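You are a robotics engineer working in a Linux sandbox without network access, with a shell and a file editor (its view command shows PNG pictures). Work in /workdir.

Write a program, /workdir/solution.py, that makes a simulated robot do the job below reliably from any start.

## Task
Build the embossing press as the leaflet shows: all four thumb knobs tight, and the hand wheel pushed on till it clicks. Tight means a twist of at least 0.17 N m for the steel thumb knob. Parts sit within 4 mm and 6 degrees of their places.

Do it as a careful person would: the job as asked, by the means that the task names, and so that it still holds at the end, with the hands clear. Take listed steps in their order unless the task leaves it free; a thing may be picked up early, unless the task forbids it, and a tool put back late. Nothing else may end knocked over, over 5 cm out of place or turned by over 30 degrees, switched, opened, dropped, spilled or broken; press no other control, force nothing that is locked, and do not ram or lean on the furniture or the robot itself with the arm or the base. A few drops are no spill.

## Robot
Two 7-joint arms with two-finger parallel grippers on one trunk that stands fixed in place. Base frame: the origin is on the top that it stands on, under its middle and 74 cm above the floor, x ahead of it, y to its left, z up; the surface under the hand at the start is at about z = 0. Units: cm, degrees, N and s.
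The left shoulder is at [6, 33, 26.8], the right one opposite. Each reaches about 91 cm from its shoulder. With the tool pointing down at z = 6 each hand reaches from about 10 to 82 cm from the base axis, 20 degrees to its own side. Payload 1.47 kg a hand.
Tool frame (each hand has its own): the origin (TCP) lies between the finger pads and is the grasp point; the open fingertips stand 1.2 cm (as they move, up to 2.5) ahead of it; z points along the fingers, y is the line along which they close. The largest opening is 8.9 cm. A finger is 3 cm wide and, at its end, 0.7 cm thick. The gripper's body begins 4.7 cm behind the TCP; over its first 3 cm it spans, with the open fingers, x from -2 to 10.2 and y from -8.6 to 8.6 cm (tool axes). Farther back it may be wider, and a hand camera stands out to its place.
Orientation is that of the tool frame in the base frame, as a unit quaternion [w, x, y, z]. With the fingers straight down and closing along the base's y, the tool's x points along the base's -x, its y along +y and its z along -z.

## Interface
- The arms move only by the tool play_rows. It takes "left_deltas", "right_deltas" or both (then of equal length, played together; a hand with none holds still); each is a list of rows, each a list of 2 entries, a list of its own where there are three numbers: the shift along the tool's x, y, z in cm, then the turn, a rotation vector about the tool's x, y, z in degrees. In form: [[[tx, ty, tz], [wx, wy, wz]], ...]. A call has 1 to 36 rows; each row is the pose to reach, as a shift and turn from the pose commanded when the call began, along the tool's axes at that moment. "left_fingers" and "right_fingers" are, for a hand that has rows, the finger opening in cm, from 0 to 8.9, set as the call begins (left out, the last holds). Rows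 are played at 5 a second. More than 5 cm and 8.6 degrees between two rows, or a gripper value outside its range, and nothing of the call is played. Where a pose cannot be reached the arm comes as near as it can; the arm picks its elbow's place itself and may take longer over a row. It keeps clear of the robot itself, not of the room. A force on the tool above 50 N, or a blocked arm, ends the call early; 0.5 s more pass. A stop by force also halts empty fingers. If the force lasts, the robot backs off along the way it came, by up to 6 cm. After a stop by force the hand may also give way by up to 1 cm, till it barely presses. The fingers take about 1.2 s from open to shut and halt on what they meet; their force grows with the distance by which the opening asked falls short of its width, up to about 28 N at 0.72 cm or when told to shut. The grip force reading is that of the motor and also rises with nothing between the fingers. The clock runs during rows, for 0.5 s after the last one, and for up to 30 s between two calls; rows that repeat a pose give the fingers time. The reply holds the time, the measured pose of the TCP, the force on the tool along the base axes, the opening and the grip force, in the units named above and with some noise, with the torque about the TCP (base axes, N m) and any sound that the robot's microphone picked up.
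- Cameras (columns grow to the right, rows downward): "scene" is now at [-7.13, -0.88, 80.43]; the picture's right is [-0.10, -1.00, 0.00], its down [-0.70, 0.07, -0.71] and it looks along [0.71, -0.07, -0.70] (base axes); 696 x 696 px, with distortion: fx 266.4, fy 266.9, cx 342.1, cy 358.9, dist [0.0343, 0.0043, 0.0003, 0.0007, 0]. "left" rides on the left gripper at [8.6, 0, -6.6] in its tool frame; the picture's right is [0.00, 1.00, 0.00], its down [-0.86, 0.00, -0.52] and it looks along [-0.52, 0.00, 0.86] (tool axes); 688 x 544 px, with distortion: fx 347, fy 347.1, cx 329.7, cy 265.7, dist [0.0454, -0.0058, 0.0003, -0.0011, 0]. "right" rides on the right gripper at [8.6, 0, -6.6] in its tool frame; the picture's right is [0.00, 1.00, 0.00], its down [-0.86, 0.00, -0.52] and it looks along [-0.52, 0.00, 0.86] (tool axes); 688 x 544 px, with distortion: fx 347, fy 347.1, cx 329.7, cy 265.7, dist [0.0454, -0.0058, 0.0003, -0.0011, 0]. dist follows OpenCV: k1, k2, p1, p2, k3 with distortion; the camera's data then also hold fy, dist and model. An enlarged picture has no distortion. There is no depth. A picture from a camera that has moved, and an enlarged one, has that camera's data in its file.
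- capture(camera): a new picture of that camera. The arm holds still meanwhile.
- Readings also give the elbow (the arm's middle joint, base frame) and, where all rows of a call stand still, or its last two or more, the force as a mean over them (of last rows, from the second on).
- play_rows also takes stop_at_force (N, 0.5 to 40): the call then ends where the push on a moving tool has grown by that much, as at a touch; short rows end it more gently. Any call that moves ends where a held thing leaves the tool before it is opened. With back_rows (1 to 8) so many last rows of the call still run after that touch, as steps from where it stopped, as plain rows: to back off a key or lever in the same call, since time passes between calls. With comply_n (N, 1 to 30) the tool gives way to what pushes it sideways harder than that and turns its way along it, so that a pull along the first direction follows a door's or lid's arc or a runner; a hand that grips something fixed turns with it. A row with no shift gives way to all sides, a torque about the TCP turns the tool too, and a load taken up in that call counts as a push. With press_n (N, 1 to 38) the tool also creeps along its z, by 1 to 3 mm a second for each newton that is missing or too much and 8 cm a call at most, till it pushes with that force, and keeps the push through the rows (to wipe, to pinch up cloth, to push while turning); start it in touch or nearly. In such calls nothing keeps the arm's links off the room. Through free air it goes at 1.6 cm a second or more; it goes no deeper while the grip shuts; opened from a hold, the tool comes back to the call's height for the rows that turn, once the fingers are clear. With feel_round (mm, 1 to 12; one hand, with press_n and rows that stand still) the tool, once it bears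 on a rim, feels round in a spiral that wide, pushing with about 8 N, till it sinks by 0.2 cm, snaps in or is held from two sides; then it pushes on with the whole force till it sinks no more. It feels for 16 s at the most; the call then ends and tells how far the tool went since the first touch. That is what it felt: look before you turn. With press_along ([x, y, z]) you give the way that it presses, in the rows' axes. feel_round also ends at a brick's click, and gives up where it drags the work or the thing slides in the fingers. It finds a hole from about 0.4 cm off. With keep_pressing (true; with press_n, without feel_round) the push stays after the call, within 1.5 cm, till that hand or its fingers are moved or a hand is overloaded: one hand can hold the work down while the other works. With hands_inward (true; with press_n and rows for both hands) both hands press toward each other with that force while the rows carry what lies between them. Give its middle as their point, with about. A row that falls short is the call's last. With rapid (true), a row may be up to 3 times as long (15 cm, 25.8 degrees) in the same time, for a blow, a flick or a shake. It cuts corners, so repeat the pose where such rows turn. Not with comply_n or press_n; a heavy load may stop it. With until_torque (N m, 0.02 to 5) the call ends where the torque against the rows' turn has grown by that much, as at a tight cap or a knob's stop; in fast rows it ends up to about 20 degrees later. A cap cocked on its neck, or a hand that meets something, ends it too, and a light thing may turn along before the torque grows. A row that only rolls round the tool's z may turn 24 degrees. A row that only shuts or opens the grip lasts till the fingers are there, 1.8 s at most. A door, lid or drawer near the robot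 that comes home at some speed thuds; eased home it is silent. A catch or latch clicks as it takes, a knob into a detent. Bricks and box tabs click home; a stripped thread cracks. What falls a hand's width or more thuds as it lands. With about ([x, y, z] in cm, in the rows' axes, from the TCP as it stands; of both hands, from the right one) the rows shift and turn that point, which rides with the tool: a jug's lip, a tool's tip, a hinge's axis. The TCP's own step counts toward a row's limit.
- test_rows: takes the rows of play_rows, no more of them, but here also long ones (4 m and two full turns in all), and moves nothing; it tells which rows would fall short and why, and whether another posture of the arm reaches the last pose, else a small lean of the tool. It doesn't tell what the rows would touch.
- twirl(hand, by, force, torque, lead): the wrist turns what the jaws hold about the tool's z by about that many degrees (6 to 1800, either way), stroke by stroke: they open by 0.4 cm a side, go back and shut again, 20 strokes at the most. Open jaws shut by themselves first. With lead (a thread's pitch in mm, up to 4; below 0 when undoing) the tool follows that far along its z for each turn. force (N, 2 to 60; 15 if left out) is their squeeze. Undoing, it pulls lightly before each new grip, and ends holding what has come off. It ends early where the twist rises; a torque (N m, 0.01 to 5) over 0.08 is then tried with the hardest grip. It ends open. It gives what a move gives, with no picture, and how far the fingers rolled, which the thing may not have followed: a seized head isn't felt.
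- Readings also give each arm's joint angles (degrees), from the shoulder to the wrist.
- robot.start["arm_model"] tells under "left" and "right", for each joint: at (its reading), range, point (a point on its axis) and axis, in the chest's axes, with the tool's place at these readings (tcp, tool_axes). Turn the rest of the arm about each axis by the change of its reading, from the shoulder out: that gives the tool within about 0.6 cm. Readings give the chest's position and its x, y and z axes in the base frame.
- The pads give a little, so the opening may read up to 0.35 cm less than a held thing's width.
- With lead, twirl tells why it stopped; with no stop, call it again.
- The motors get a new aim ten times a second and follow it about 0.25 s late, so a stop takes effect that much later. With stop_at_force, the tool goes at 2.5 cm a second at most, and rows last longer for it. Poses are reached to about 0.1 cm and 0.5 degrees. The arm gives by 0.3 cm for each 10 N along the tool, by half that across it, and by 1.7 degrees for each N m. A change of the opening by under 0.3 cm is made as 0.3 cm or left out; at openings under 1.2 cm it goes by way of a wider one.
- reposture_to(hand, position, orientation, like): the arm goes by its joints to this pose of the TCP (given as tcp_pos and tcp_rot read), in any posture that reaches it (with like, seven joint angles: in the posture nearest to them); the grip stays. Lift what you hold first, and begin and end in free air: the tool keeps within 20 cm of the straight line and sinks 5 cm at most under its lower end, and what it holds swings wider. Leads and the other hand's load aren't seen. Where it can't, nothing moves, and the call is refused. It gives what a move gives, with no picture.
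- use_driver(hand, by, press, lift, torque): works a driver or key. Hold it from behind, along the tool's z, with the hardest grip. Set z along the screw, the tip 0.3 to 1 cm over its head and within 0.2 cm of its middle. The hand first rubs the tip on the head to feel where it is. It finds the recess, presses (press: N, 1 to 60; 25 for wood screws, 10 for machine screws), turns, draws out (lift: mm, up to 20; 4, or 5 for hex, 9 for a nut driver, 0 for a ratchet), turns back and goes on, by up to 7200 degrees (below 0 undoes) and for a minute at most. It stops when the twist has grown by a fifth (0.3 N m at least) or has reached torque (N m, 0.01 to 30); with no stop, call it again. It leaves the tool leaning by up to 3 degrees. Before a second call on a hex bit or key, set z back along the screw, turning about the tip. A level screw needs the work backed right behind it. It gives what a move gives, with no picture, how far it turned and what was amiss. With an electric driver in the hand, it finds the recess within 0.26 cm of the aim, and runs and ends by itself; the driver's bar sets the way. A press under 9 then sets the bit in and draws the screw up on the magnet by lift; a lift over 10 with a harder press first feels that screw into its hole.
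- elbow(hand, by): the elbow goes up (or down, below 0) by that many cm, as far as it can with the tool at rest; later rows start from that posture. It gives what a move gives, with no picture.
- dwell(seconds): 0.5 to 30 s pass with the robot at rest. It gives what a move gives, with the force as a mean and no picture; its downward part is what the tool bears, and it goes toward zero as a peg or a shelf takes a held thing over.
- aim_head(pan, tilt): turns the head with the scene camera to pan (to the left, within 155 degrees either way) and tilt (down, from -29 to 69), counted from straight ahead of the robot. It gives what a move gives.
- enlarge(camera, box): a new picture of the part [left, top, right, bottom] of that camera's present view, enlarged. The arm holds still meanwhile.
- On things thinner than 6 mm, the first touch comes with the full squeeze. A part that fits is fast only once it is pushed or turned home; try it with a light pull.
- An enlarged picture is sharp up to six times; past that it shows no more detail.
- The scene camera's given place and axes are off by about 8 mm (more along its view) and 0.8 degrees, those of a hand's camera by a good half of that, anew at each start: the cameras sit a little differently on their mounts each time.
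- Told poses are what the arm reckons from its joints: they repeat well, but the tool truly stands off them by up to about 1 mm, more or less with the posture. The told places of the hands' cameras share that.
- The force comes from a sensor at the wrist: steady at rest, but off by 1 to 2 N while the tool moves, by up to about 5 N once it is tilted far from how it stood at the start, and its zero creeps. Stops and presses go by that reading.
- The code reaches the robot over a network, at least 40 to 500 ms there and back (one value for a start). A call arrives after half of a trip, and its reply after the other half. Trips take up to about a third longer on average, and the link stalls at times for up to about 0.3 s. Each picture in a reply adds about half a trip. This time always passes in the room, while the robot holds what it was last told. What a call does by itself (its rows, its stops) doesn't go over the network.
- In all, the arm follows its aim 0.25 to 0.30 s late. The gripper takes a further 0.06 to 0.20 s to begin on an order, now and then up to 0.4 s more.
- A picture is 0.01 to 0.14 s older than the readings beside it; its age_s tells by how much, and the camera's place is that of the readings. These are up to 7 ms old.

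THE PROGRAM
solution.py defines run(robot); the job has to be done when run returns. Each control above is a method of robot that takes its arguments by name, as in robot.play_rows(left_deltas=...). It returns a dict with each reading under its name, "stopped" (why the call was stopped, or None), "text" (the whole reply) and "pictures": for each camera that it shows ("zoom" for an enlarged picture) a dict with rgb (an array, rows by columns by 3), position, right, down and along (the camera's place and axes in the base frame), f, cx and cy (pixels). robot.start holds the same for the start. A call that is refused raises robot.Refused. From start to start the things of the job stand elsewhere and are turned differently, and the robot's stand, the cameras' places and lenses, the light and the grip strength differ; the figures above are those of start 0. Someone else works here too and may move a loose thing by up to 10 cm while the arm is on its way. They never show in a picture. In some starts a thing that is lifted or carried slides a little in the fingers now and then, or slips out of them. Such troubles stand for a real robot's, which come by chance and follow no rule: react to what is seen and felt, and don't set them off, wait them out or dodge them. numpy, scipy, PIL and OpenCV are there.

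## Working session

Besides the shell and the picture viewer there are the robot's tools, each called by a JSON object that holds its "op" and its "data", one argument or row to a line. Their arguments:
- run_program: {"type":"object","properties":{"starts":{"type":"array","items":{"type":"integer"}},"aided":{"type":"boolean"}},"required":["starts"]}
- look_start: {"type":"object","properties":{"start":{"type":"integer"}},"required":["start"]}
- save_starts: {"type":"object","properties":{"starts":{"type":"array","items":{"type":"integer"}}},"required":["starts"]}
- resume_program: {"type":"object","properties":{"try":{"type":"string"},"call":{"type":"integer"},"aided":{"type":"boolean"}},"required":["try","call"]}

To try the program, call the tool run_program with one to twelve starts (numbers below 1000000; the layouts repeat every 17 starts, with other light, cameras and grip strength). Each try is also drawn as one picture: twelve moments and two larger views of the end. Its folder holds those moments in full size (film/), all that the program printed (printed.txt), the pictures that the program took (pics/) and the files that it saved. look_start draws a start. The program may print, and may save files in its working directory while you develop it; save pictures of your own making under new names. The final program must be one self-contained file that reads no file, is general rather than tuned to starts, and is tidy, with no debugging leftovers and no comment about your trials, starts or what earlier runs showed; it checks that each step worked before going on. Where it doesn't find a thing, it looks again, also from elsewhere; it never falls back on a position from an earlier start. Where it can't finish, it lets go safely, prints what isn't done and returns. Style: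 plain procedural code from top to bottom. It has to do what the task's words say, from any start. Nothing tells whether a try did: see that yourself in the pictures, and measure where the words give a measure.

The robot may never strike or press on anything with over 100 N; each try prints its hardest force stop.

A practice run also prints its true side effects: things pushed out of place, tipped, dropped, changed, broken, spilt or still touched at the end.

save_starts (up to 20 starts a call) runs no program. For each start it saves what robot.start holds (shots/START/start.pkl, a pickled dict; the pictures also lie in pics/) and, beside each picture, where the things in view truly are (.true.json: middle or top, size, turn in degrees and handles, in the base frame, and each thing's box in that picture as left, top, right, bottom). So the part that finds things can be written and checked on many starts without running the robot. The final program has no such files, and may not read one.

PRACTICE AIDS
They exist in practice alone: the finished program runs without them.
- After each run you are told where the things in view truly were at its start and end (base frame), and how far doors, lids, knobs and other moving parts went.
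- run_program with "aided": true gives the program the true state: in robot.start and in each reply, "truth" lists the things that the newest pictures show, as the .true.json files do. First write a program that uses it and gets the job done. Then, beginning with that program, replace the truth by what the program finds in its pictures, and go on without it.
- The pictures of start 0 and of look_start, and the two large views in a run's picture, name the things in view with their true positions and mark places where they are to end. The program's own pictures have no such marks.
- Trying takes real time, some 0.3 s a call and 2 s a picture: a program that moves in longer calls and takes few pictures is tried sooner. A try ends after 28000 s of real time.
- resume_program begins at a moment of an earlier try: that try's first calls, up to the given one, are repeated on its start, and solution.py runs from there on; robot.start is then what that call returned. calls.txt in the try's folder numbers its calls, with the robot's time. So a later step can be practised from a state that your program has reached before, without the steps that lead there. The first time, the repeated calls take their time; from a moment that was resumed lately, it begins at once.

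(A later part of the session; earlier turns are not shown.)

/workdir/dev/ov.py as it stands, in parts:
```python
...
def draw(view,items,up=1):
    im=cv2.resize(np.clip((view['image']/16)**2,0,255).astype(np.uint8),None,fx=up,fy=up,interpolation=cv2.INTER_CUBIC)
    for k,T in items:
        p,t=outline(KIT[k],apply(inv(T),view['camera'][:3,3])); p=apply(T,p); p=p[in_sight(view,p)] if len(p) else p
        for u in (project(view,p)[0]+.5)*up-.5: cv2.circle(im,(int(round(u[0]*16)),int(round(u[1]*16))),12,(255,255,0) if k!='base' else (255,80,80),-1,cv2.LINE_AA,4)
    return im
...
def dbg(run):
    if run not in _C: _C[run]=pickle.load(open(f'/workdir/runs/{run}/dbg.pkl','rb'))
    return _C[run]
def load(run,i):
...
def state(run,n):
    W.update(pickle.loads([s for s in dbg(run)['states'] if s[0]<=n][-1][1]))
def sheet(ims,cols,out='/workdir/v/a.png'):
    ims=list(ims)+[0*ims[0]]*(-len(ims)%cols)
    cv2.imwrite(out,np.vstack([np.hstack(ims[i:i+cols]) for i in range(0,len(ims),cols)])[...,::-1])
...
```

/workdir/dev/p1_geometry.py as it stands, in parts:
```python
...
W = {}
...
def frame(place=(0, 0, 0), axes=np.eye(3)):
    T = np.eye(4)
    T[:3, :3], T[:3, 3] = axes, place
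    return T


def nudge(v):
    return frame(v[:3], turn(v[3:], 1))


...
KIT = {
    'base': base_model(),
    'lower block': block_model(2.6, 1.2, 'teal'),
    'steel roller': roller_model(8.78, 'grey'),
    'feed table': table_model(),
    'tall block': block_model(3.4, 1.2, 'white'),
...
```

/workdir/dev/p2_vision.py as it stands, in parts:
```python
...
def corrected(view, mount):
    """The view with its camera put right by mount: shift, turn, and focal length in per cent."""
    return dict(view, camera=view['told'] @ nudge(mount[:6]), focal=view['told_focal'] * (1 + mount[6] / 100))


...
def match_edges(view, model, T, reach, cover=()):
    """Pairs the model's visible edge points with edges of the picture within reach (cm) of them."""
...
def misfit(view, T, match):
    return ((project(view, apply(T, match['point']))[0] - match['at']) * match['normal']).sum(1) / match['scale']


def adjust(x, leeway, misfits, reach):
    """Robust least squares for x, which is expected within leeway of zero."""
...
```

View /workdir/v/a.png

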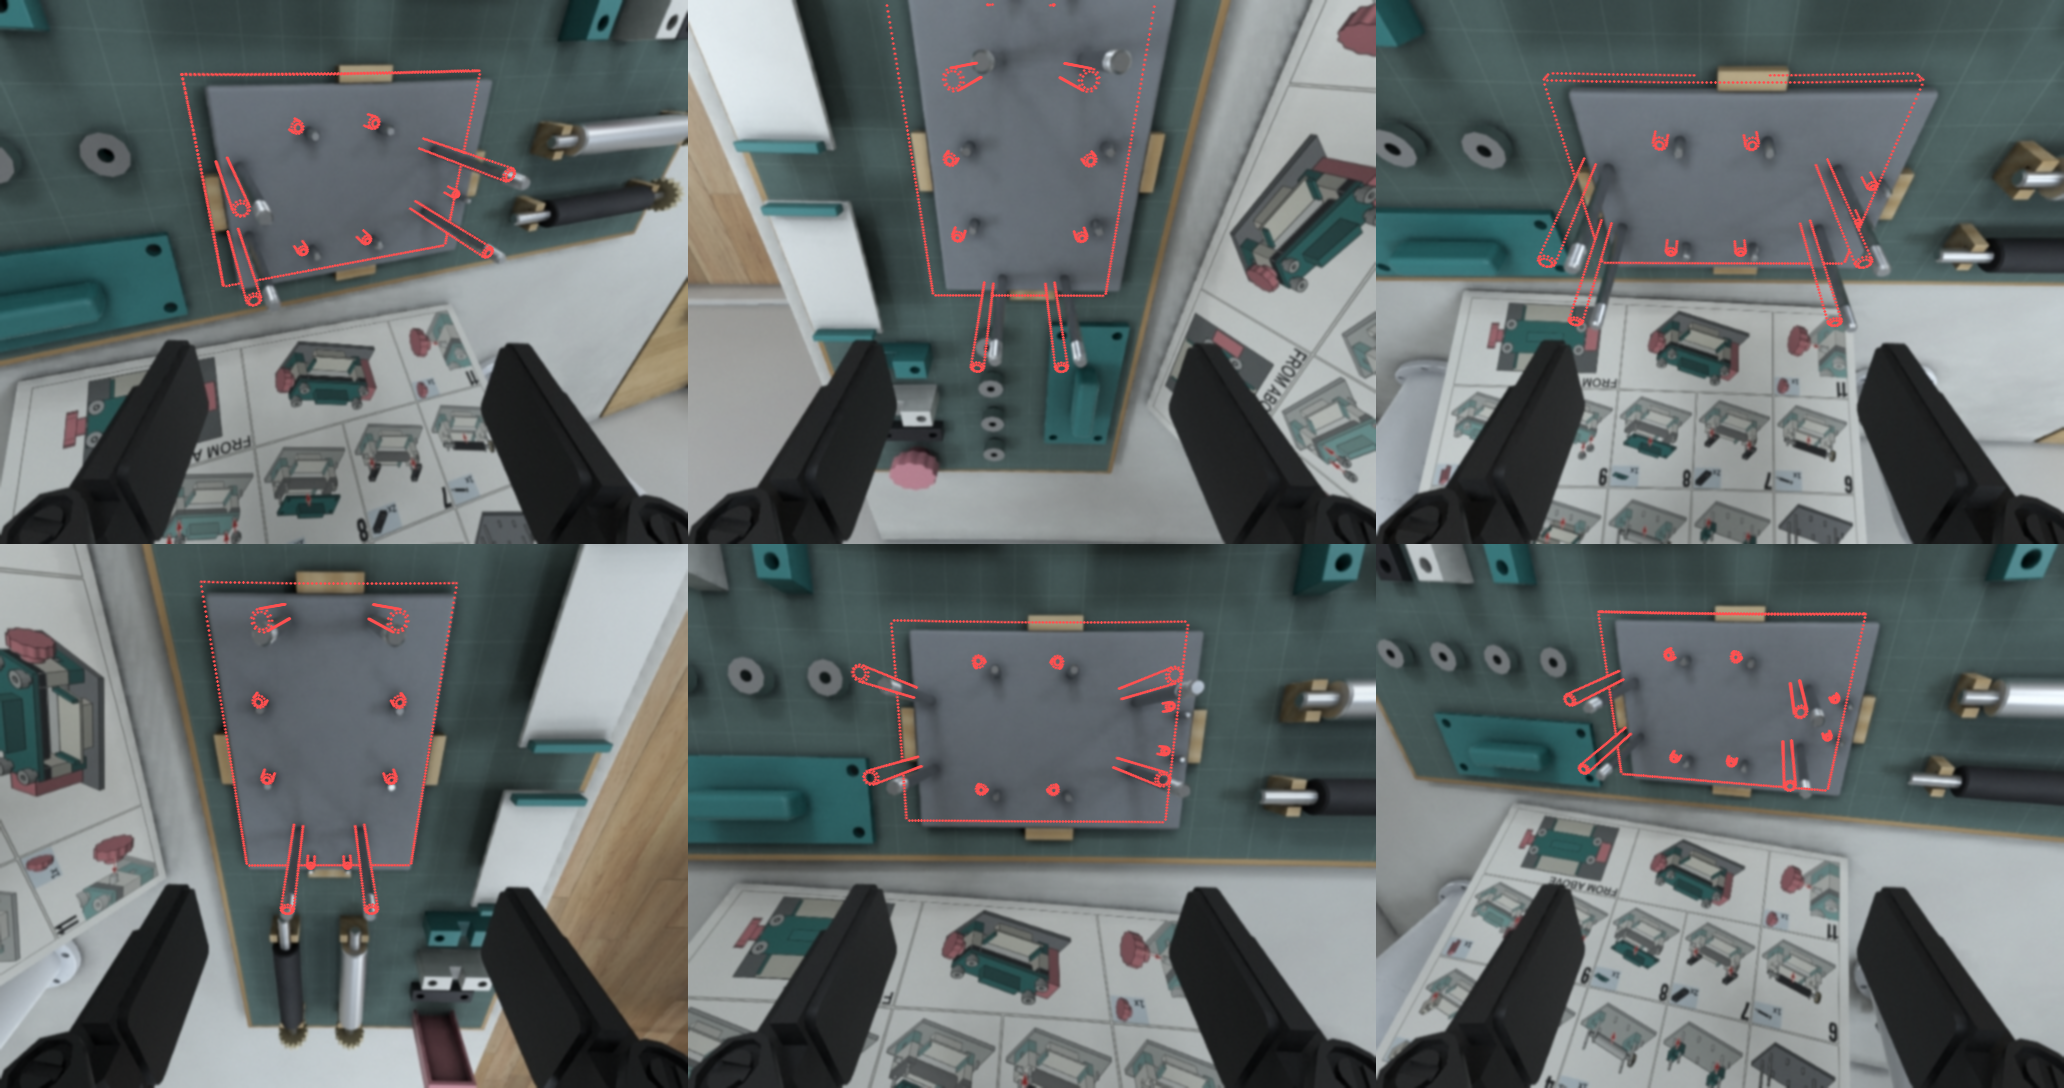

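```bash
cd /workdir/dev; cat > lib.py <<'E'
"""offline helpers: all program parts, plus loading of logged views"""
import sys,glob,time,pickle
_a=sys.argv; sys.argv=['x']; __name__='lib'
exec(open('/workdir/dev/ov.py').read())
for _f in sorted(glob.glob('/workdir/dev/p[3-9]_*.py')): exec(open(_f).read())
sys.argv=_a
def truth(run,i,name): return [t for t in dbg(run)['views'][i]['truth'] if t['name'].startswith(name)]
E
cat > c1.py <<'E'
exec(open('/workdir/dev/lib.py').read())
run='015_start29'
for i in sorted(dbg(run)['views']):
    t=truth(run,i,'hand wheel')
    if t and i in (39,413,419,421,428): print(i,t)
print(truth(run,419,'rubber'),truth(run,419,'press b'))
def cal(views,base,hand,verbose=True):
    leeway = [.5, .5, .5, .6, .6, .6, .3] + [2, 2, .01, .001, .001, 5] + [.04] * 3 * len(views)
    x = np.zeros(len(leeway))
    def guess(x):
        return [corrected(dict(view, told=frame(slip) @ view['told']), x[:7]) for view, slip in zip(views, x[13:].reshape(-1, 3))], base @ nudge(x[7:13])
    def misfits(x):
        cameras, T = guess(x)
        return np.concatenate([misfit(camera, T, match) for camera, match in zip(cameras, matches)])
    for reach in (1, .7, .5, .35, .25, .17, .12, .1, .08):
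        cameras, T = guess(x)
        matches = [match_edges(camera, KIT['base'], T, reach) for camera in cameras]
        x = adjust(x, leeway, misfits, reach)
        print(reach,x[:13],len(misfits(x))/sum(m['count'] for m in matches),(abs(misfits(x))<.06).sum()/sum(m['count'] for m in matches))
    return guess(x)
run='015_start18'; state(run,99)
cams,T=cal([load(run,i) for i in (9,11,13,15,17,19)],W['base']['left'],'left')
sheet([draw(v,[('base',T)]) for v in cams],3)
E
python3 c1.py
```

```text
[{'name': 'rubber roller', 'centre': [41.5, 13.3, 8.1], 'size': [3.3, 3.3, 20.5], 'yaw': -180.0, 'tilt': 90, 'foot_top_z': [6.2, 10.0]}] [{'name': 'press bridge', 'centre': [41.5, 13.1, 11.6], 'size': [17.8, 7.2, 3.4], 'yaw': 90.0, 'tilt': 0, 'foot_top_z': [9.9, 13.3]}]
1 [ 0.12  0.58  0.11  1.44 -0.99  0.06  0.06 -0.3   0.01 -0.   -0.    0.   -0.4 ] 0.6805852962169878 0.12134189864382584
0.7 [ 0.21  0.49  0.1   1.15 -1.49 -0.72 -0.   -0.44  0.06  0.   -0.    0.    0.2 ] 0.740085744908896 0.14933904966059308
0.5 [ 0.13  0.36  0.02  0.78 -1.44 -0.83  0.04 -0.5   0.05 -0.   -0.    0.    0.35] 0.711103126122889 0.18936399568810636
0.35 [ 0.02  0.27 -0.05  0.56 -1.25 -0.83  0.07 -0.52  0.03  0.   -0.    0.    0.4 ] 0.6500270318976392 0.21661560641557037
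0.25 [-0.14  0.21 -0.07  0.4  -0.94 -0.74  0.   -0.53  0.02  0.   -0.    0.    0.35] 0.5706134094151213 0.26872325249643364
0.17 [-0.26  0.18 -0.12  0.33 -0.72 -0.62  0.09 -0.54  0.02  0.    0.    0.    0.26] 0.5008025682182986 0.29302657392545034
0.12 [-0.33  0.15 -0.08  0.26 -0.56 -0.72 -0.11 -0.54  0.02  0.    0.    0.    0.38] 0.43293991416309013 0.2977467811158798
0.1 [-0.36  0.12 -0.08  0.19 -0.45 -0.88 -0.16 -0.55  0.01  0.    0.    0.    0.56] 0.4310499016276158 0.29726345913074587
0.08 [-0.36  0.08 -0.08  0.12 -0.42 -0.98 -0.15 -0.55  0.01  0.    0.    0.    0.66] 0.4326888650196921 0.29842463301109917
```

View /workdir/v/a.png

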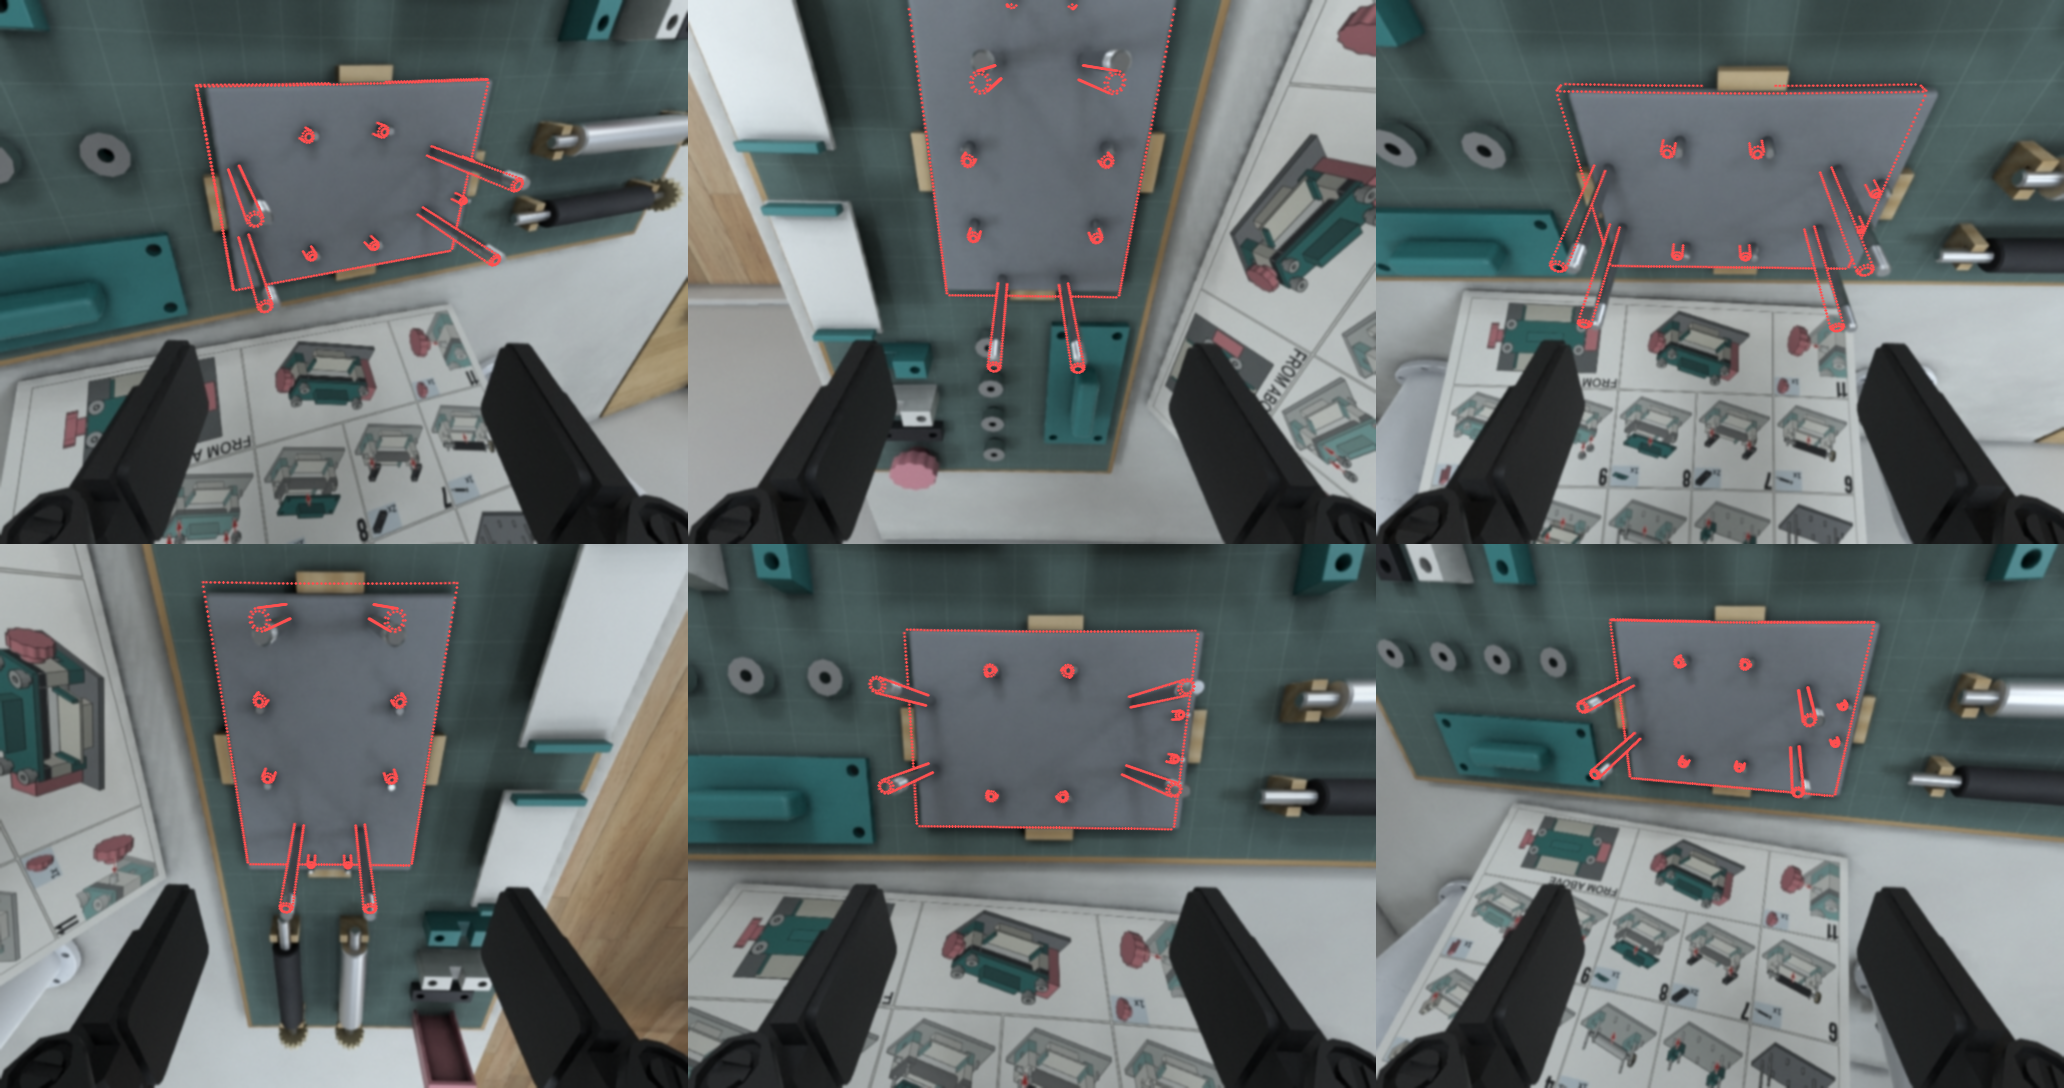

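```bash
cd /workdir; ls; ls dev; wc -l dev/p*.py; cat dev/mk.py
```

```text
dev
pics
runs
shots
solution.py
start0
v
c1.py
cal005.pkl
cal007.pkl
dbg.py
e1.py
e2.py
e3.py
e4.py
k1.py
k2.py
k3.py
k4.py
lg.sh
lib.py
lib0.py
m1.py
m2.py
m3.py
m4.py
m5.py
m6.py
mk.py
ov.py
p1_geometry.py
p2_vision.py
p3_motion.py
p4_scene.py
p5_steps.py
show.py
sw.py
t1.py
t2.py
vis.py
x1.py
  281 dev/p1_geometry.py
  211 dev/p2_vision.py
  190 dev/p3_motion.py
   94 dev/p4_scene.py
  244 dev/p5_steps.py
 1020 total
"""mk.py final | dev | resume RUN CALL [code]"""
import sys,glob,pickle,base64,zlib
src=''.join(open(f).read() for f in sorted(glob.glob('/workdir/dev/p[0-9]_*.py')))
mode=sys.argv[1]
if mode!='final':
    d=open('/workdir/dev/dbg.py').read()
    if mode=='resume':
        D=pickle.load(open(f'/workdir/runs/{sys.argv[2]}/dbg.pkl','rb')); n=int(sys.argv[3])
        st=[s for s in D['states'] if s[0]<=n][-1]
        code=sys.argv[4] if len(sys.argv)>4 else 'build()'
        if code.endswith('.py'): code=open(code).read()
        print('state of call',st[0])
        d=d.replace('_RESUME = None',f'_RESUME = ({n}, {base64.b64encode(zlib.compress(st[1])).decode()!r}, {code!r})')
    src+=d
compile(src,'s','exec')
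open('/workdir/solution.py','w').write(src)
print(len(src.split('\n')),'lines')
```

```bash
cd /workdir/dev; cat p1_geometry.py p2_vision.py
```

```text
"""Builds the embossing press of the leaflet, step by step.

Lengths are in cm, angles in degrees, poses are 4 x 4 frames in the robot's base frame.
Each part is found by its colour, then measured by fitting the edges of its model to pictures of the hand cameras.
"""
import cv2
import numpy as np
from numpy.linalg import inv, norm
from scipy.optimize import least_squares
from scipy.spatial.transform import Rotation

X, Y, Z = np.eye(3)
HANDS = {'left': 1, 'right': -1}
MAT_Z = 1.5
W = {}


class Trouble(Exception):
    """A step that cannot be finished."""


# ---------------------------------------------------------------- frames and solids

def turn(axis, degrees):
    return Rotation.from_rotvec(np.asarray(axis, float) * degrees, degrees=True).as_matrix()


def turn_of(axes):
    return Rotation.from_matrix(axes[:3, :3]).as_rotvec(degrees=True)


def frame(place=(0, 0, 0), axes=np.eye(3)):
    T = np.eye(4)
    T[:3, :3], T[:3, 3] = axes, place
    return T


def nudge(v):
    return frame(v[:3], turn(v[3:], 1))


def raised(T, height):
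    return frame(height * Z) @ T


def apply(T, points):
    return np.asarray(points, float) @ T[:3, :3].T + T[:3, 3]


def angle(a, b):
    return np.degrees(np.arccos(np.clip(a @ b, -1, 1)))


def upright(yaw):
    """Tool axes with the fingers straight down; at yaw 180 the camera is on the far side."""
    return turn(Z, yaw) @ np.diag([-1., 1., -1.])


def box(x0, x1, y0, y1, z0, z1):
    low, high = np.array([x0, y0, z0], float), np.array([x1, y1, z1], float)
    return 'box', frame((low + high) / 2), abs(high - low) / 2


def rod(a, b, radius):
    a, b = np.array(a, float), np.array(b, float)
    half = norm(b - a) / 2
    z = (b - a) / (2 * half)
    return 'rod', frame((a + b) / 2, np.stack([X, np.cross(z, X), z], 1)), np.array([radius, radius, half])


def moved(T, solids):
    return [(form, T @ F, half) for form, F, half in solids]


def distance(points, solids):
    """How far each point lies outside the solids (below 0: inside)."""
    best = np.full(len(points), 99.)
    for form, F, half in solids:
        q = abs((points - F[:3, 3]) @ F[:3, :3])
        d = q - half if form == 'box' else np.stack([np.hypot(q[:, 0], q[:, 1]), q[:, 2]], 1) - half[1:]
        best = np.minimum(best, norm(np.maximum(d, 0), axis=1) + np.minimum(d.max(1), 0))
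    return best


def hidden(eye, points, solids, grow=0.):
    """Which points have one of the solids between them and the eye."""
    out = np.zeros(len(points), bool)
    for form, F, half in solids:
        half = half + grow
        o, d = (eye - F[:3, 3]) @ F[:3, :3], (points - eye) @ F[:3, :3] + 1e-9
        a, b = (-half - o) / d, (half - o) / d
        near, far = np.minimum(a, b).max(1), np.maximum(a, b).min(1)
        if form == 'rod':
            A, B = (d[:, :2] ** 2).sum(1), d[:, :2] @ o[:2]
            root = np.sqrt(np.maximum(B * B - A * (o[:2] @ o[:2] - half[0] ** 2), 0))
            near, far = np.maximum(near, (-B - root) / A), np.minimum(far, (-B + root) / A)
        out |= (near < far) & (near < 1) & (far > 0)
    return out


def spread(half, step):
    n = max(1, int(round(2 * half / step)))
    return ((np.arange(n) + .5) / n * 2 - 1) * half


def ring(F, z, radius, step, lobe=0.):
    """Points, tangents and outward directions of a circle, or of an outline with twelve lobes."""
    a = spread(np.pi, min(step / radius, .5))
    out = np.stack([np.cos(a), np.sin(a), 0 * a], 1) @ F[:3, :3].T
    r = (radius + lobe * np.cos(12 * a))[:, None]
    along = r * np.cross(F[:3, 2], out) - 12 * lobe * np.sin(12 * a)[:, None] * out
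    return F[:3, 3] + r * out + z * F[:3, 2], along / norm(along, axis=1)[:, None], out


def skin(solids, step):
    """Points all over the solids' surfaces, their edges included."""
    points = []
    for form, F, half in solids:
        axes = [np.linspace(-h, h, int(2 * h / step) + 2) for h in half]
        q = np.stack(np.meshgrid(*axes), -1).reshape(-1, 3)
        q = q[(abs(q) >= half - 1e-9).any(1)]
        if form == 'rod':
            q[:, :2] *= (abs(q[:, :2]).max(1) / np.maximum(norm(q[:, :2], axis=1), 1e-9))[:, None]
        points.append(apply(F, q))
    return np.vstack(points)


def shape(sharp, plain=(), rims=(), bevel=.02, step=.25):
    """A model: the outer edges of the sharp solids and the rims (x, y, z, radius[, lobe]) are looked for."""
    rows = []
    for form, F, half in sharp:
        if form == 'rod':
            for s in (-1, 1):
                rows += [(p, t, out, s * F[:3, 2]) for p, t, out in zip(*ring(F, s * half[2], half[0], step))]
            continue
        for k, i, j in ((0, 1, 2), (1, 2, 0), (2, 0, 1)):
            for a in (F[:3, i], -F[:3, i]):
                for b in (F[:3, j], -F[:3, j]):
                    middle = F[:3, 3] + a * half[i] + b * half[j]
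                    rows += [(middle + t * F[:3, k], F[:3, k], a, b) for t in spread(half[k] - .1, step)]
    solids = list(sharp) + list(plain)
    P, T, A, B = np.array(rows).reshape(-1, 4, 3).transpose(1, 0, 2)
    outer = (distance(P + .02 * (A - B), solids) > 0) & (distance(P + .02 * (B - A), solids) > 0)
    edges = [np.stack([P, P - bevel * (A + B) / 2 ** .5, T])[:, outer]]
    for x, y, z, radius, *lobe in rims:
        p, t, _ = ring(frame((x, y, 0)), z, radius, step * .6, *lobe)
        edges.append(np.stack([p, p, t]))
    return dict(solids=solids, edges=np.concatenate(edges, 1), rods=[s for s in sharp if s[0] == 'rod'],
                skin=skin(solids, .45), step=step)


def outline(model, eye):
    """Points and tangents of the edges that are seen from the eye, given in the model's frame."""
    edges = [model['edges']]
    for _, F, half in model['rods']:
        o = (eye - F[:3, 3]) @ F[:3, :3]
        away = np.hypot(o[0], o[1])
        if away > 1.5 * half[0]:
            z = spread(half[2], model['step'])
            for a in np.arctan2(o[1], o[0]) + np.array([-1, 1]) * np.arccos(half[0] / away):
                p = apply(F, np.outer(z, Z) + half[0] * np.array([np.cos(a), np.sin(a), 0]))
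                edges.append(np.stack([p, p, np.tile(F[:3, 2], (len(z), 1))]))
    corner, point, tangent = np.concatenate(edges, 1)
    seen = ~hidden(eye, corner, model['solids'], -.01)
    return point[seen], tangent[seen]


# ---------------------------------------------------------------- the kit and the gripper

POSTS = [(x, y) for y in (-7.8, 7.8) for x in (-2.6, 2.6)]
PINS = [(x, y, .4) for x in (-4.6, 4.6) for y in (-2.8, 2.8)] + [(x, -11.1, .3) for x in (-1.6, 1.6)]
PLATE, POST_TOP, PIN_TOP = 1.2, 9.5, 1.6
FLAT = np.eye(3)


def base_model():
    sharp = [box(-7.52, 7.52, -12.32, 9.22, -PLATE, 0)]
    sharp += [rod((x, y, 0), (x, y, POST_TOP - .1), .39) for x, y in POSTS]
    sharp += [rod((x, y, 0), (x, y, PIN_TOP - .2), r) for x, y, r in PINS]
    cleats = [box(s * 7.55, s * 8.55, -3.55, .45, -PLATE, -.3) for s in (-1, 1)]
    cleats += [box(-2, 2, y, y + 1, -PLATE, -.3) for y in (-13.35, 9.25)]
    tips = [(x, y, POST_TOP, .29) for x, y in POSTS] + [(x, y, PIN_TOP, .6 * r) for x, y, r in PINS]
    model = shape(sharp, cleats, tips, bevel=0)
    corner, point, _ = model['edges']
    point[abs(corner[:, 2]) < 1e-6, 2] -= .09
    return dict(model, paint={'grey': sharp[:1], 'wood': cleats}, rests=[FLAT], repeat=360)


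def block_model(height, notch, colour):
    sharp = [box(-3.6, 3.6, -1.1, 1.1, 0, height - notch)]
    if notch:
        sharp += [box(s * .62, s * 3.6, -1.1, 1.1, height - notch, height) for s in (-1, 1)]
    holes = [(x, 0, z, .485) for x in (-2.6, 2.6) for z in (0, height)]
    return dict(shape(sharp, rims=holes), paint={colour: sharp}, rests=[FLAT], repeat=180)


def roller_model(end, colour):
    body, shaft = rod((0, -6.52, 0), (0, 6.52, 0), 1.4), rod((0, -9.1, 0), (0, end, 0), .57)
    gear = rod((0, -10.1, 0), (0, -9.1, 0), 1.82)
    return dict(shape([body, shaft], [gear], bevel=.05), paint={colour: [body], 'wood': [gear]},
                rests=[FLAT], repeat=360)


def table_model():
    top, rib = box(-2.8, 2.8, -5.8, 5.8, 3.1, 3.5), box(-1, 1, -4, 4, 0, 3.1)
    rails = [box(-2.4, 2.4, s * 5.2, s * 5.8, 3.5, 4.4) for s in (-1, 1)]
    return dict(shape([top, rib] + rails), paint={'white': [top], 'teal': rails}, rests=[FLAT], repeat=180)


def bridge_model():
    plate, handle = box(-3.6, 3.6, -8.9, 8.9, 0, .8), box(-1, 1, -4, 4, .8, 3.4)
    holes = [(x, y, z, .46) for x, y in POSTS for z in (0, .8)]
    return dict(shape([plate], [handle], holes, bevel=.01), paint={'teal': [plate, handle]}, rests=[FLAT], repeat=180)


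def knob_model():
    head, neck = rod((0, 0, .6), (0, 0, 1.7), 1.2), rod((0, 0, 0), (0, 0, .6), .8)
    rims = [(0, 0, .6, 1.225, .02), (0, 0, 1.7, 1.225, .02), (0, 0, 1.7, .425)]
    return dict(shape([], [head, neck], rims, step=.12), paint={'steel': [rod((0, 0, 1.65), (0, 0, 1.7), 1.2)]},
                rests=[FLAT], repeat=30)


def guard_model():
    sharp = [box(-2.6, 2.6, -1.4, 0, 0, 7.6), box(-2.6, 2.6, -1.4, 1.4, 7.6, 8)]
    sharp += [box(s * 2.2, s * 2.6, 0, 1.4, 0, 7.6) for s in (-1, 1)]
    return dict(shape(sharp), paint={'pink': sharp}, rests=[FLAT], repeat=360)


def wheel_model():
    hub, disc = rod((0, 0, 0), (0, 0, .9), 1.4), rod((0, 0, .9), (0, 0, 2.4), 2.65)
    rims = [(0, 0, z, 2.76, .115) for z in (.92, 2.38)]
    return dict(shape([hub], [disc], rims, step=.2), paint={'pink': [hub, disc]}, rests=[FLAT], repeat=30)


KIT = {
    'base': base_model(),
    'lower block': block_model(2.6, 1.2, 'teal'),
    'steel roller': roller_model(8.78, 'grey'),
    'feed table': table_model(),
    'tall block': block_model(3.4, 1.2, 'white'),
    'rubber roller': roller_model(10.35, 'black'),
    'pressure block': block_model(1.2, 0, 'black'),
    'bridge': bridge_model(),
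    'thumb knob': knob_model(),
    'gear guard': guard_model(),
    'hand wheel': wheel_model(),
}

# The leaflet's steps in their order: the parts' seats in the frame of the press's base.
SEATS = {
    'lower block': [(0, -7.8, 0), (0, 7.8, 0)],
    'steel roller': [(0, 0, 1.97)],
    'feed table': [(-4.6, 0, 0), (4.6, 0, 0)],
    'tall block': [(0, -7.8, 2.6), (0, 7.8, 2.6)],
    'rubber roller': [(0, 0, 5.37)],
    'pressure block': [(0, -7.8, 6), (0, 7.8, 6)],
    'bridge': [(0, 0, 7.2)],
    'thumb knob': [(x, y, 8) for x, y in POSTS],
    'gear guard': [(0, -10.4, 0)],
    'hand wheel': [(0, 9.3, 5.37)],
}


def fingertip(width):
    """How far the fingertips stand ahead of the TCP at this opening."""
    return np.sqrt(5.5 ** 2 - ((width - 1.8) / 2) ** 2) - 3


def gripper(width):
    """The hand's solids in the tool frame."""
    tip, inner, elbow = fingertip(width), width / 2, 5.3 + .37 * width
    solids = [box(-2.2, 2.2, -5, 5, -7.5, -4.7), box(-3.7, 3.7, -5, 5, -20, -7.5), box(4, 10.7, -1.6, 1.6, -13, -6.5)]
    for s in (-1, 1):
        solids += [box(-1.5, 1.5, s * inner, s * (inner + .7), tip - 4, tip),
                   box(-.8, .8, s * (inner + .7), s * (inner + 1.35), tip - 4, tip - .85),
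                   box(-1.3, 1.3, s * min(inner, 2.2 + inner / 3), s * (inner + 1.9), -4.7, tip - 4),
                   box(-.6, .6, s * inner, s * (inner + elbow + 1.9) / 2, -8, tip - 4.8),
                   box(-.6, .6, s * inner, s * elbow, -8, tip - 6)]
    return solids


# ---------------------------------------------------------------- pictures

def make_view(picture, hand, tool, width):
    axes = np.stack([picture['right'], picture['down'], picture['along']], 1)
    image = cv2.GaussianBlur(np.sqrt(picture['rgb'].astype(np.float32)) * 16, (0, 0), .8)
    view = dict(hand=hand, tool=tool, image=image, dist=picture.get('dist', np.zeros(5)),
                told=frame(picture['position'], Rotation.from_matrix(axes).as_matrix()),
                told_focal=np.array([picture['f'], picture.get('fy', picture['f'])]),
                centre=np.array([picture['cx'], picture['cy']]), hand_solids=moved(tool, gripper(width)[3:]))
    return corrected(view, W['mount'][hand])


def corrected(view, mount):
    """The view with its camera put right by mount: shift, turn, and focal length in per cent."""
    return dict(view, camera=view['told'] @ nudge(mount[:6]), focal=view['told_focal'] * (1 + mount[6] / 100))


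def project(view, points):
    """Pixels and depths of points."""
    q = (np.asarray(points, float) - view['camera'][:3, 3]) @ view['camera'][:3, :3]
    x, y = q[:, :2].T / np.maximum(q[:, 2], .1)
    k1, k2, p1, p2, k3 = view['dist']
    r2 = np.minimum(x * x + y * y, 3.)
    g = 1 + r2 * (k1 + r2 * (k2 + r2 * k3))
    bent = np.stack([x * g + 2 * p1 * x * y + p2 * (r2 + 2 * x * x), y * g + p1 * (r2 + 2 * y * y) + 2 * p2 * x * y], 1)
    return bent * view['focal'] + view['centre'], q[:, 2]


def ground(view, pixel, height):
    """Where the pixel's ray meets the level plane at that height."""
    eye, q = view['camera'][:3, 3], np.append((pixel - view['centre']) / view['focal'], 1)
    for _ in range(4):
        q[:2] += (pixel - project(view, [apply(view['camera'], q)])[0][0]) / view['focal']
    ray = view['camera'][:3, :3] @ q
    return eye + ray * (height - eye[2]) / min(ray[2], -.05)


def in_sight(view, points, cover=()):
    uv, depth = project(view, points)
    ok = (depth > 1) & (uv > 4).all(1) & (uv < np.array(view['image'].shape[1::-1]) - 5).all(1)
    eye = view['camera'][:3, 3]
    return ok & ~hidden(eye, points, view['hand_solids'], .07) & ~hidden(eye, points, cover, -.03)


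def sample(image, uv):
    flat = uv.astype(np.float32).reshape(len(uv), -1, 2)
    values = cv2.remap(image, flat[..., 0], flat[..., 1], cv2.INTER_LINEAR, borderMode=cv2.BORDER_REPLICATE)
    return values.reshape(uv.shape[:-1] + image.shape[2:])


def ramp(value, zero, one):
    return np.clip((value - zero) / (one - zero), 0, 1)


def colours(view):
    """For each colour of the kit, how much each pixel shows it, judged against the green mat."""
    if 'colours' not in view:
        r, g, b = 2 * np.log(cv2.GaussianBlur(view['image'], (0, 0), .6).transpose(2, 0, 1) / 16 + .1)
        red, blue = r - g, b - g
        if view['hand'] not in W['mat']:
            mat = (g > 3.7) & (g < np.percentile(g, 90) - .35) & (red < -.03) & (red > -.33)
            W['mat'][view['hand']] = np.median(red[mat]), np.median(blue[mat]), np.median(g[mat])
        mat_red, mat_blue, level = W['mat'][view['hand']]
        red, blue = red - mat_red, blue - mat_blue
        mat = (abs(red) < .04) & (abs(blue) < .06) & (abs(g - level) < .7)
        light = g - (np.percentile(g[mat], 60) if mat.mean() > .03 else level)
        steel = ramp(red, .05, .11) * ramp(red, .36, .28) * ramp(blue, -.13, -.05)
        view['colours'] = dict(
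            steel=steel, grey=steel * ramp(light, -.3, -.1), white=steel * ramp(light, 0, .3),
            black=steel * ramp(light, .1, -.15), teal=ramp(red, -.14, -.26), mat=mat,
            pink=ramp(red, .32, .42) * ramp(blue, -.06, .02), wood=ramp(red, .12, .2) * ramp(blue, -.06, -.14))
    return view['colours']


def match_edges(view, model, T, reach, cover=()):
    """Pairs the model's visible edge points with edges of the picture within reach (cm) of them."""
    point, tangent = outline(model, apply(inv(T), view['camera'][:3, 3]))
    seen = in_sight(view, apply(T, point), cover)
    if seen.sum() < 3:
        return dict(point=np.zeros((0, 3)), at=np.zeros((0, 2)), normal=np.zeros((0, 2)), scale=np.ones(0), count=0)
    point, tangent = point[seen], tangent[seen]
    uv, depth = project(view, apply(T, point))
    along = project(view, apply(T, point + .01 * tangent))[0] - uv
    along /= norm(along, axis=1)[:, None] + 1e-12
    normal, scale = along[:, ::-1] * [1, -1], view['focal'][0] / depth
    span = max(1.5, reach * np.median(scale))
    s = np.arange(-np.ceil(span) - 2, np.ceil(span) + 2.1, .5)
    strip = sample(view['image'], uv[:, None, None] + s[:, None, None] * normal[:, None, None]
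                   + np.array([[-1.5], [0], [1.5]]) * along[:, None, None])
    across = norm(strip[:, 2:].mean(2) - strip[:, :-2].mean(2), axis=2)
    lengthwise = norm(strip[:, 1:-1, 2] - strip[:, 1:-1, 0], axis=2) / 3
    s = s[1:-1]
    peak = (across >= np.roll(across, 1, 1)) & (across > np.roll(across, -1, 1)) & (abs(s) <= span)
    merit = peak * (across > 2.5) * (across > 2 * lengthwise) * np.minimum(across, 30) ** .5 * np.exp(-(s / span) ** 2)
    i, k = np.arange(len(uv)), merit.argmax(1).clip(1, len(s) - 2)
    a, b, c = across[i, k - 1], across[i, k], across[i, k + 1]
    at = uv + (s[k] + .25 * (a - c) / np.minimum(a - 2 * b + c, -1e-6))[:, None] * normal
    found = merit[i, k] > 0
    return dict(point=point[found], at=at[found], normal=normal[found], scale=scale[found], count=len(point))


def misfit(view, T, match):
    return ((project(view, apply(T, match['point']))[0] - match['at']) * match['normal']).sum(1) / match['scale']


def adjust(x, leeway, misfits, reach):
    """Robust least squares for x, which is expected within leeway of zero."""
    r = misfits(x)
    J = np.stack([(misfits(x + e * 1e-3) - r) / 1e-3 for e in np.eye(len(x))], 1)
    prior, step = 1 / np.asarray(leeway, float) ** 2, np.zeros(len(x))
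    for _ in range(6):
        weight = 1 / (1 + ((r + J @ step) / (reach / 3)) ** 2) / max(.07, reach / 2) ** 2
        step = np.linalg.solve(J.T @ (J * weight[:, None]) + np.diag(prior), -J.T @ (weight * r) - prior * x)
    return x + step


def fit(views, kind, T, leeway, reach, cover=(), axes=None):
    """Fits a thing's pose to the views, and tells which share of its edges is then borne out.

    leeway holds three shifts and three turns about the thing's middle, along the given axes or the base's.
    """
    model = KIT[kind]
    pivot = frame(apply(T, model['skin'].mean(0)), np.eye(3) if axes is None else axes)
    inner, x = inv(pivot) @ T, np.zeros(6)
    for reach in [r for r in (1, .7, .5, .35, .25, .17, .12, .08, .07) if r <= reach]:
        matches = [match_edges(view, model, pivot @ nudge(x) @ inner, reach, cover) for view in views]

        def misfits(x):
            return np.concatenate([misfit(v, pivot @ nudge(x) @ inner, m) for v, m in zip(views, matches)])

        x = adjust(x, leeway, misfits, reach)
    close = np.maximum(.06, 1 / np.concatenate([m['scale'] for m in matches]))
    return pivot @ nudge(x) @ inner, (abs(misfits(x)) < close).sum() / max(25, sum(m['count'] for m in matches))


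def silhouettes(view, model, T):
    """For each of the model's colours, the outlines in the picture of the solids that have it."""
    return {colour: [cv2.convexHull(project(view, apply(T, skin([solid], 99 if solid[0] == 'box' else .6)))[0]
                                    .astype(np.float32))[:, 0] for solid in solids]
            for colour, solids in model['paint'].items()}


def colour_match(view, kind, T, slack, cover=()):
    """How well the thing's colours fill its outline and end there, at the best place within slack pixels of T."""
    hulls = silhouettes(view, KIT[kind], T)
    corners = np.vstack([hull for group in hulls.values() for hull in group])
    depth = project(view, [T[:3, 3]])[1][0]
    rim = int(np.clip(.45 * view['focal'][0] / max(depth, 1), 2, 30))
    low, high = np.floor(corners.min(0)).astype(int) - rim, np.ceil(corners.max(0)).astype(int) + rim
    size = tuple(high - low + 1)
    if max(size) > 900:
        return 0., T
    score, total, taken = 0., 1e-6, np.zeros(size[::-1], np.uint8)
    for colour in reversed(hulls):
        inside = np.zeros_like(taken)
        for hull in hulls[colour]:
            cv2.fillConvexPoly(inside, np.round((hull - low) * 8).astype(np.int32), 1, shift=3)
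        around = cv2.dilate(inside, cv2.getStructuringElement(cv2.MORPH_ELLIPSE, (2 * rim + 1,) * 2)) - inside
        stencil = (inside - .5 * around * min(2., inside.sum() / max(1, around.sum()))) * (1 - taken)
        taken |= inside
        shift = np.float32([[1, 0, slack - low[0]], [0, 1, slack - low[1]]])
        window = cv2.warpAffine(colours(view)[colour], shift, (size[0] + 2 * slack, size[1] + 2 * slack))
        score = score + cv2.matchTemplate(window, stencil.astype(np.float32), cv2.TM_CCORR)
        total += np.maximum(stencil, 0).sum()
    _, best, _, place = cv2.minMaxLoc(score / total)
    middle = apply(T, KIT[kind]['skin'].mean(0))
    there = ground(view, project(view, [middle])[0][0] + np.array(place) - slack, middle[2])
    return best, frame(there - middle) @ T


def resting(kind, axes, place, floor=MAT_Z):
    """The pose of a thing that lies on the floor with these axes and its middle over the place."""
    points = KIT[kind]['skin'] @ axes.T
    return frame(np.append(place[:2] - points.mean(0)[:2], floor - points[:, 2].min()), axes)


def mat_outline(view):
    mask = cv2.morphologyEx(colours(view)['mat'].astype(np.uint8), cv2.MORPH_OPEN, np.ones((5, 5), np.uint8))
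    _, labels, stats, _ = cv2.connectedComponentsWithStats(mask)
    areas = stats[:, 4] * (np.arange(len(stats)) > 0)
    return cv2.convexHull(np.argwhere((areas >= .1 * areas.max())[labels])[:, ::-1].astype(np.float32))


ON_MAT = (3, 3, .05, .3, .3, 30)


def search(view, kind, cover=()):
    """All the places where the view shows a thing of this kind lying, as (merit, pose), the best first."""
    model, found = KIT[kind], []
    mask = (colours(view)[next(iter(model['paint']))] > .5).astype(np.uint8)
    mask = cv2.morphologyEx(mask, cv2.MORPH_OPEN, np.ones((3, 3), np.uint8))
    _, _, stats, middles = cv2.connectedComponentsWithStats(mask)
    sides = np.sort(np.ptp(skin(next(iter(model['paint'].values())), 99), axis=0))
    floor, mat = MAT_Z + (.58 if 'roller' in kind else 0), mat_outline(view)
    for (_, _, width, height, area), middle in zip(stats[1:], middles[1:]):
        place = ground(view, middle, MAT_Z + 1.5)
        scale = view['focal'][0] / project(view, [place])[1][0]
        share = area / scale ** 2 / (sides[1] * sides[2])
        if not .25 < share < 6 or cv2.pointPolygonTest(mat, tuple(middle), True) < -2 * scale:
            continue
        slack = int(max(1.5 * scale, (max(width, height) - sides[1] * scale) / 2))
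        tries = [colour_match(view, kind, resting(kind, turn(Z, yaw) @ rest, place, floor), slack)
                 for rest in model['rests'] for yaw in range(0, model['repeat'], 10)]
        for score, T in sorted(tries, key=lambda t: -t[0])[:4]:
            if score > .35:
                T, share = fit([view], kind, T, ON_MAT, .7, cover)
                share *= ramp(in_sight(view, apply(T, model['skin'])).mean(), .5, .95)
                found.append((share * colour_match(view, kind, T, 2)[0], T))
    return sorted(found, key=lambda t: -t[0])
```

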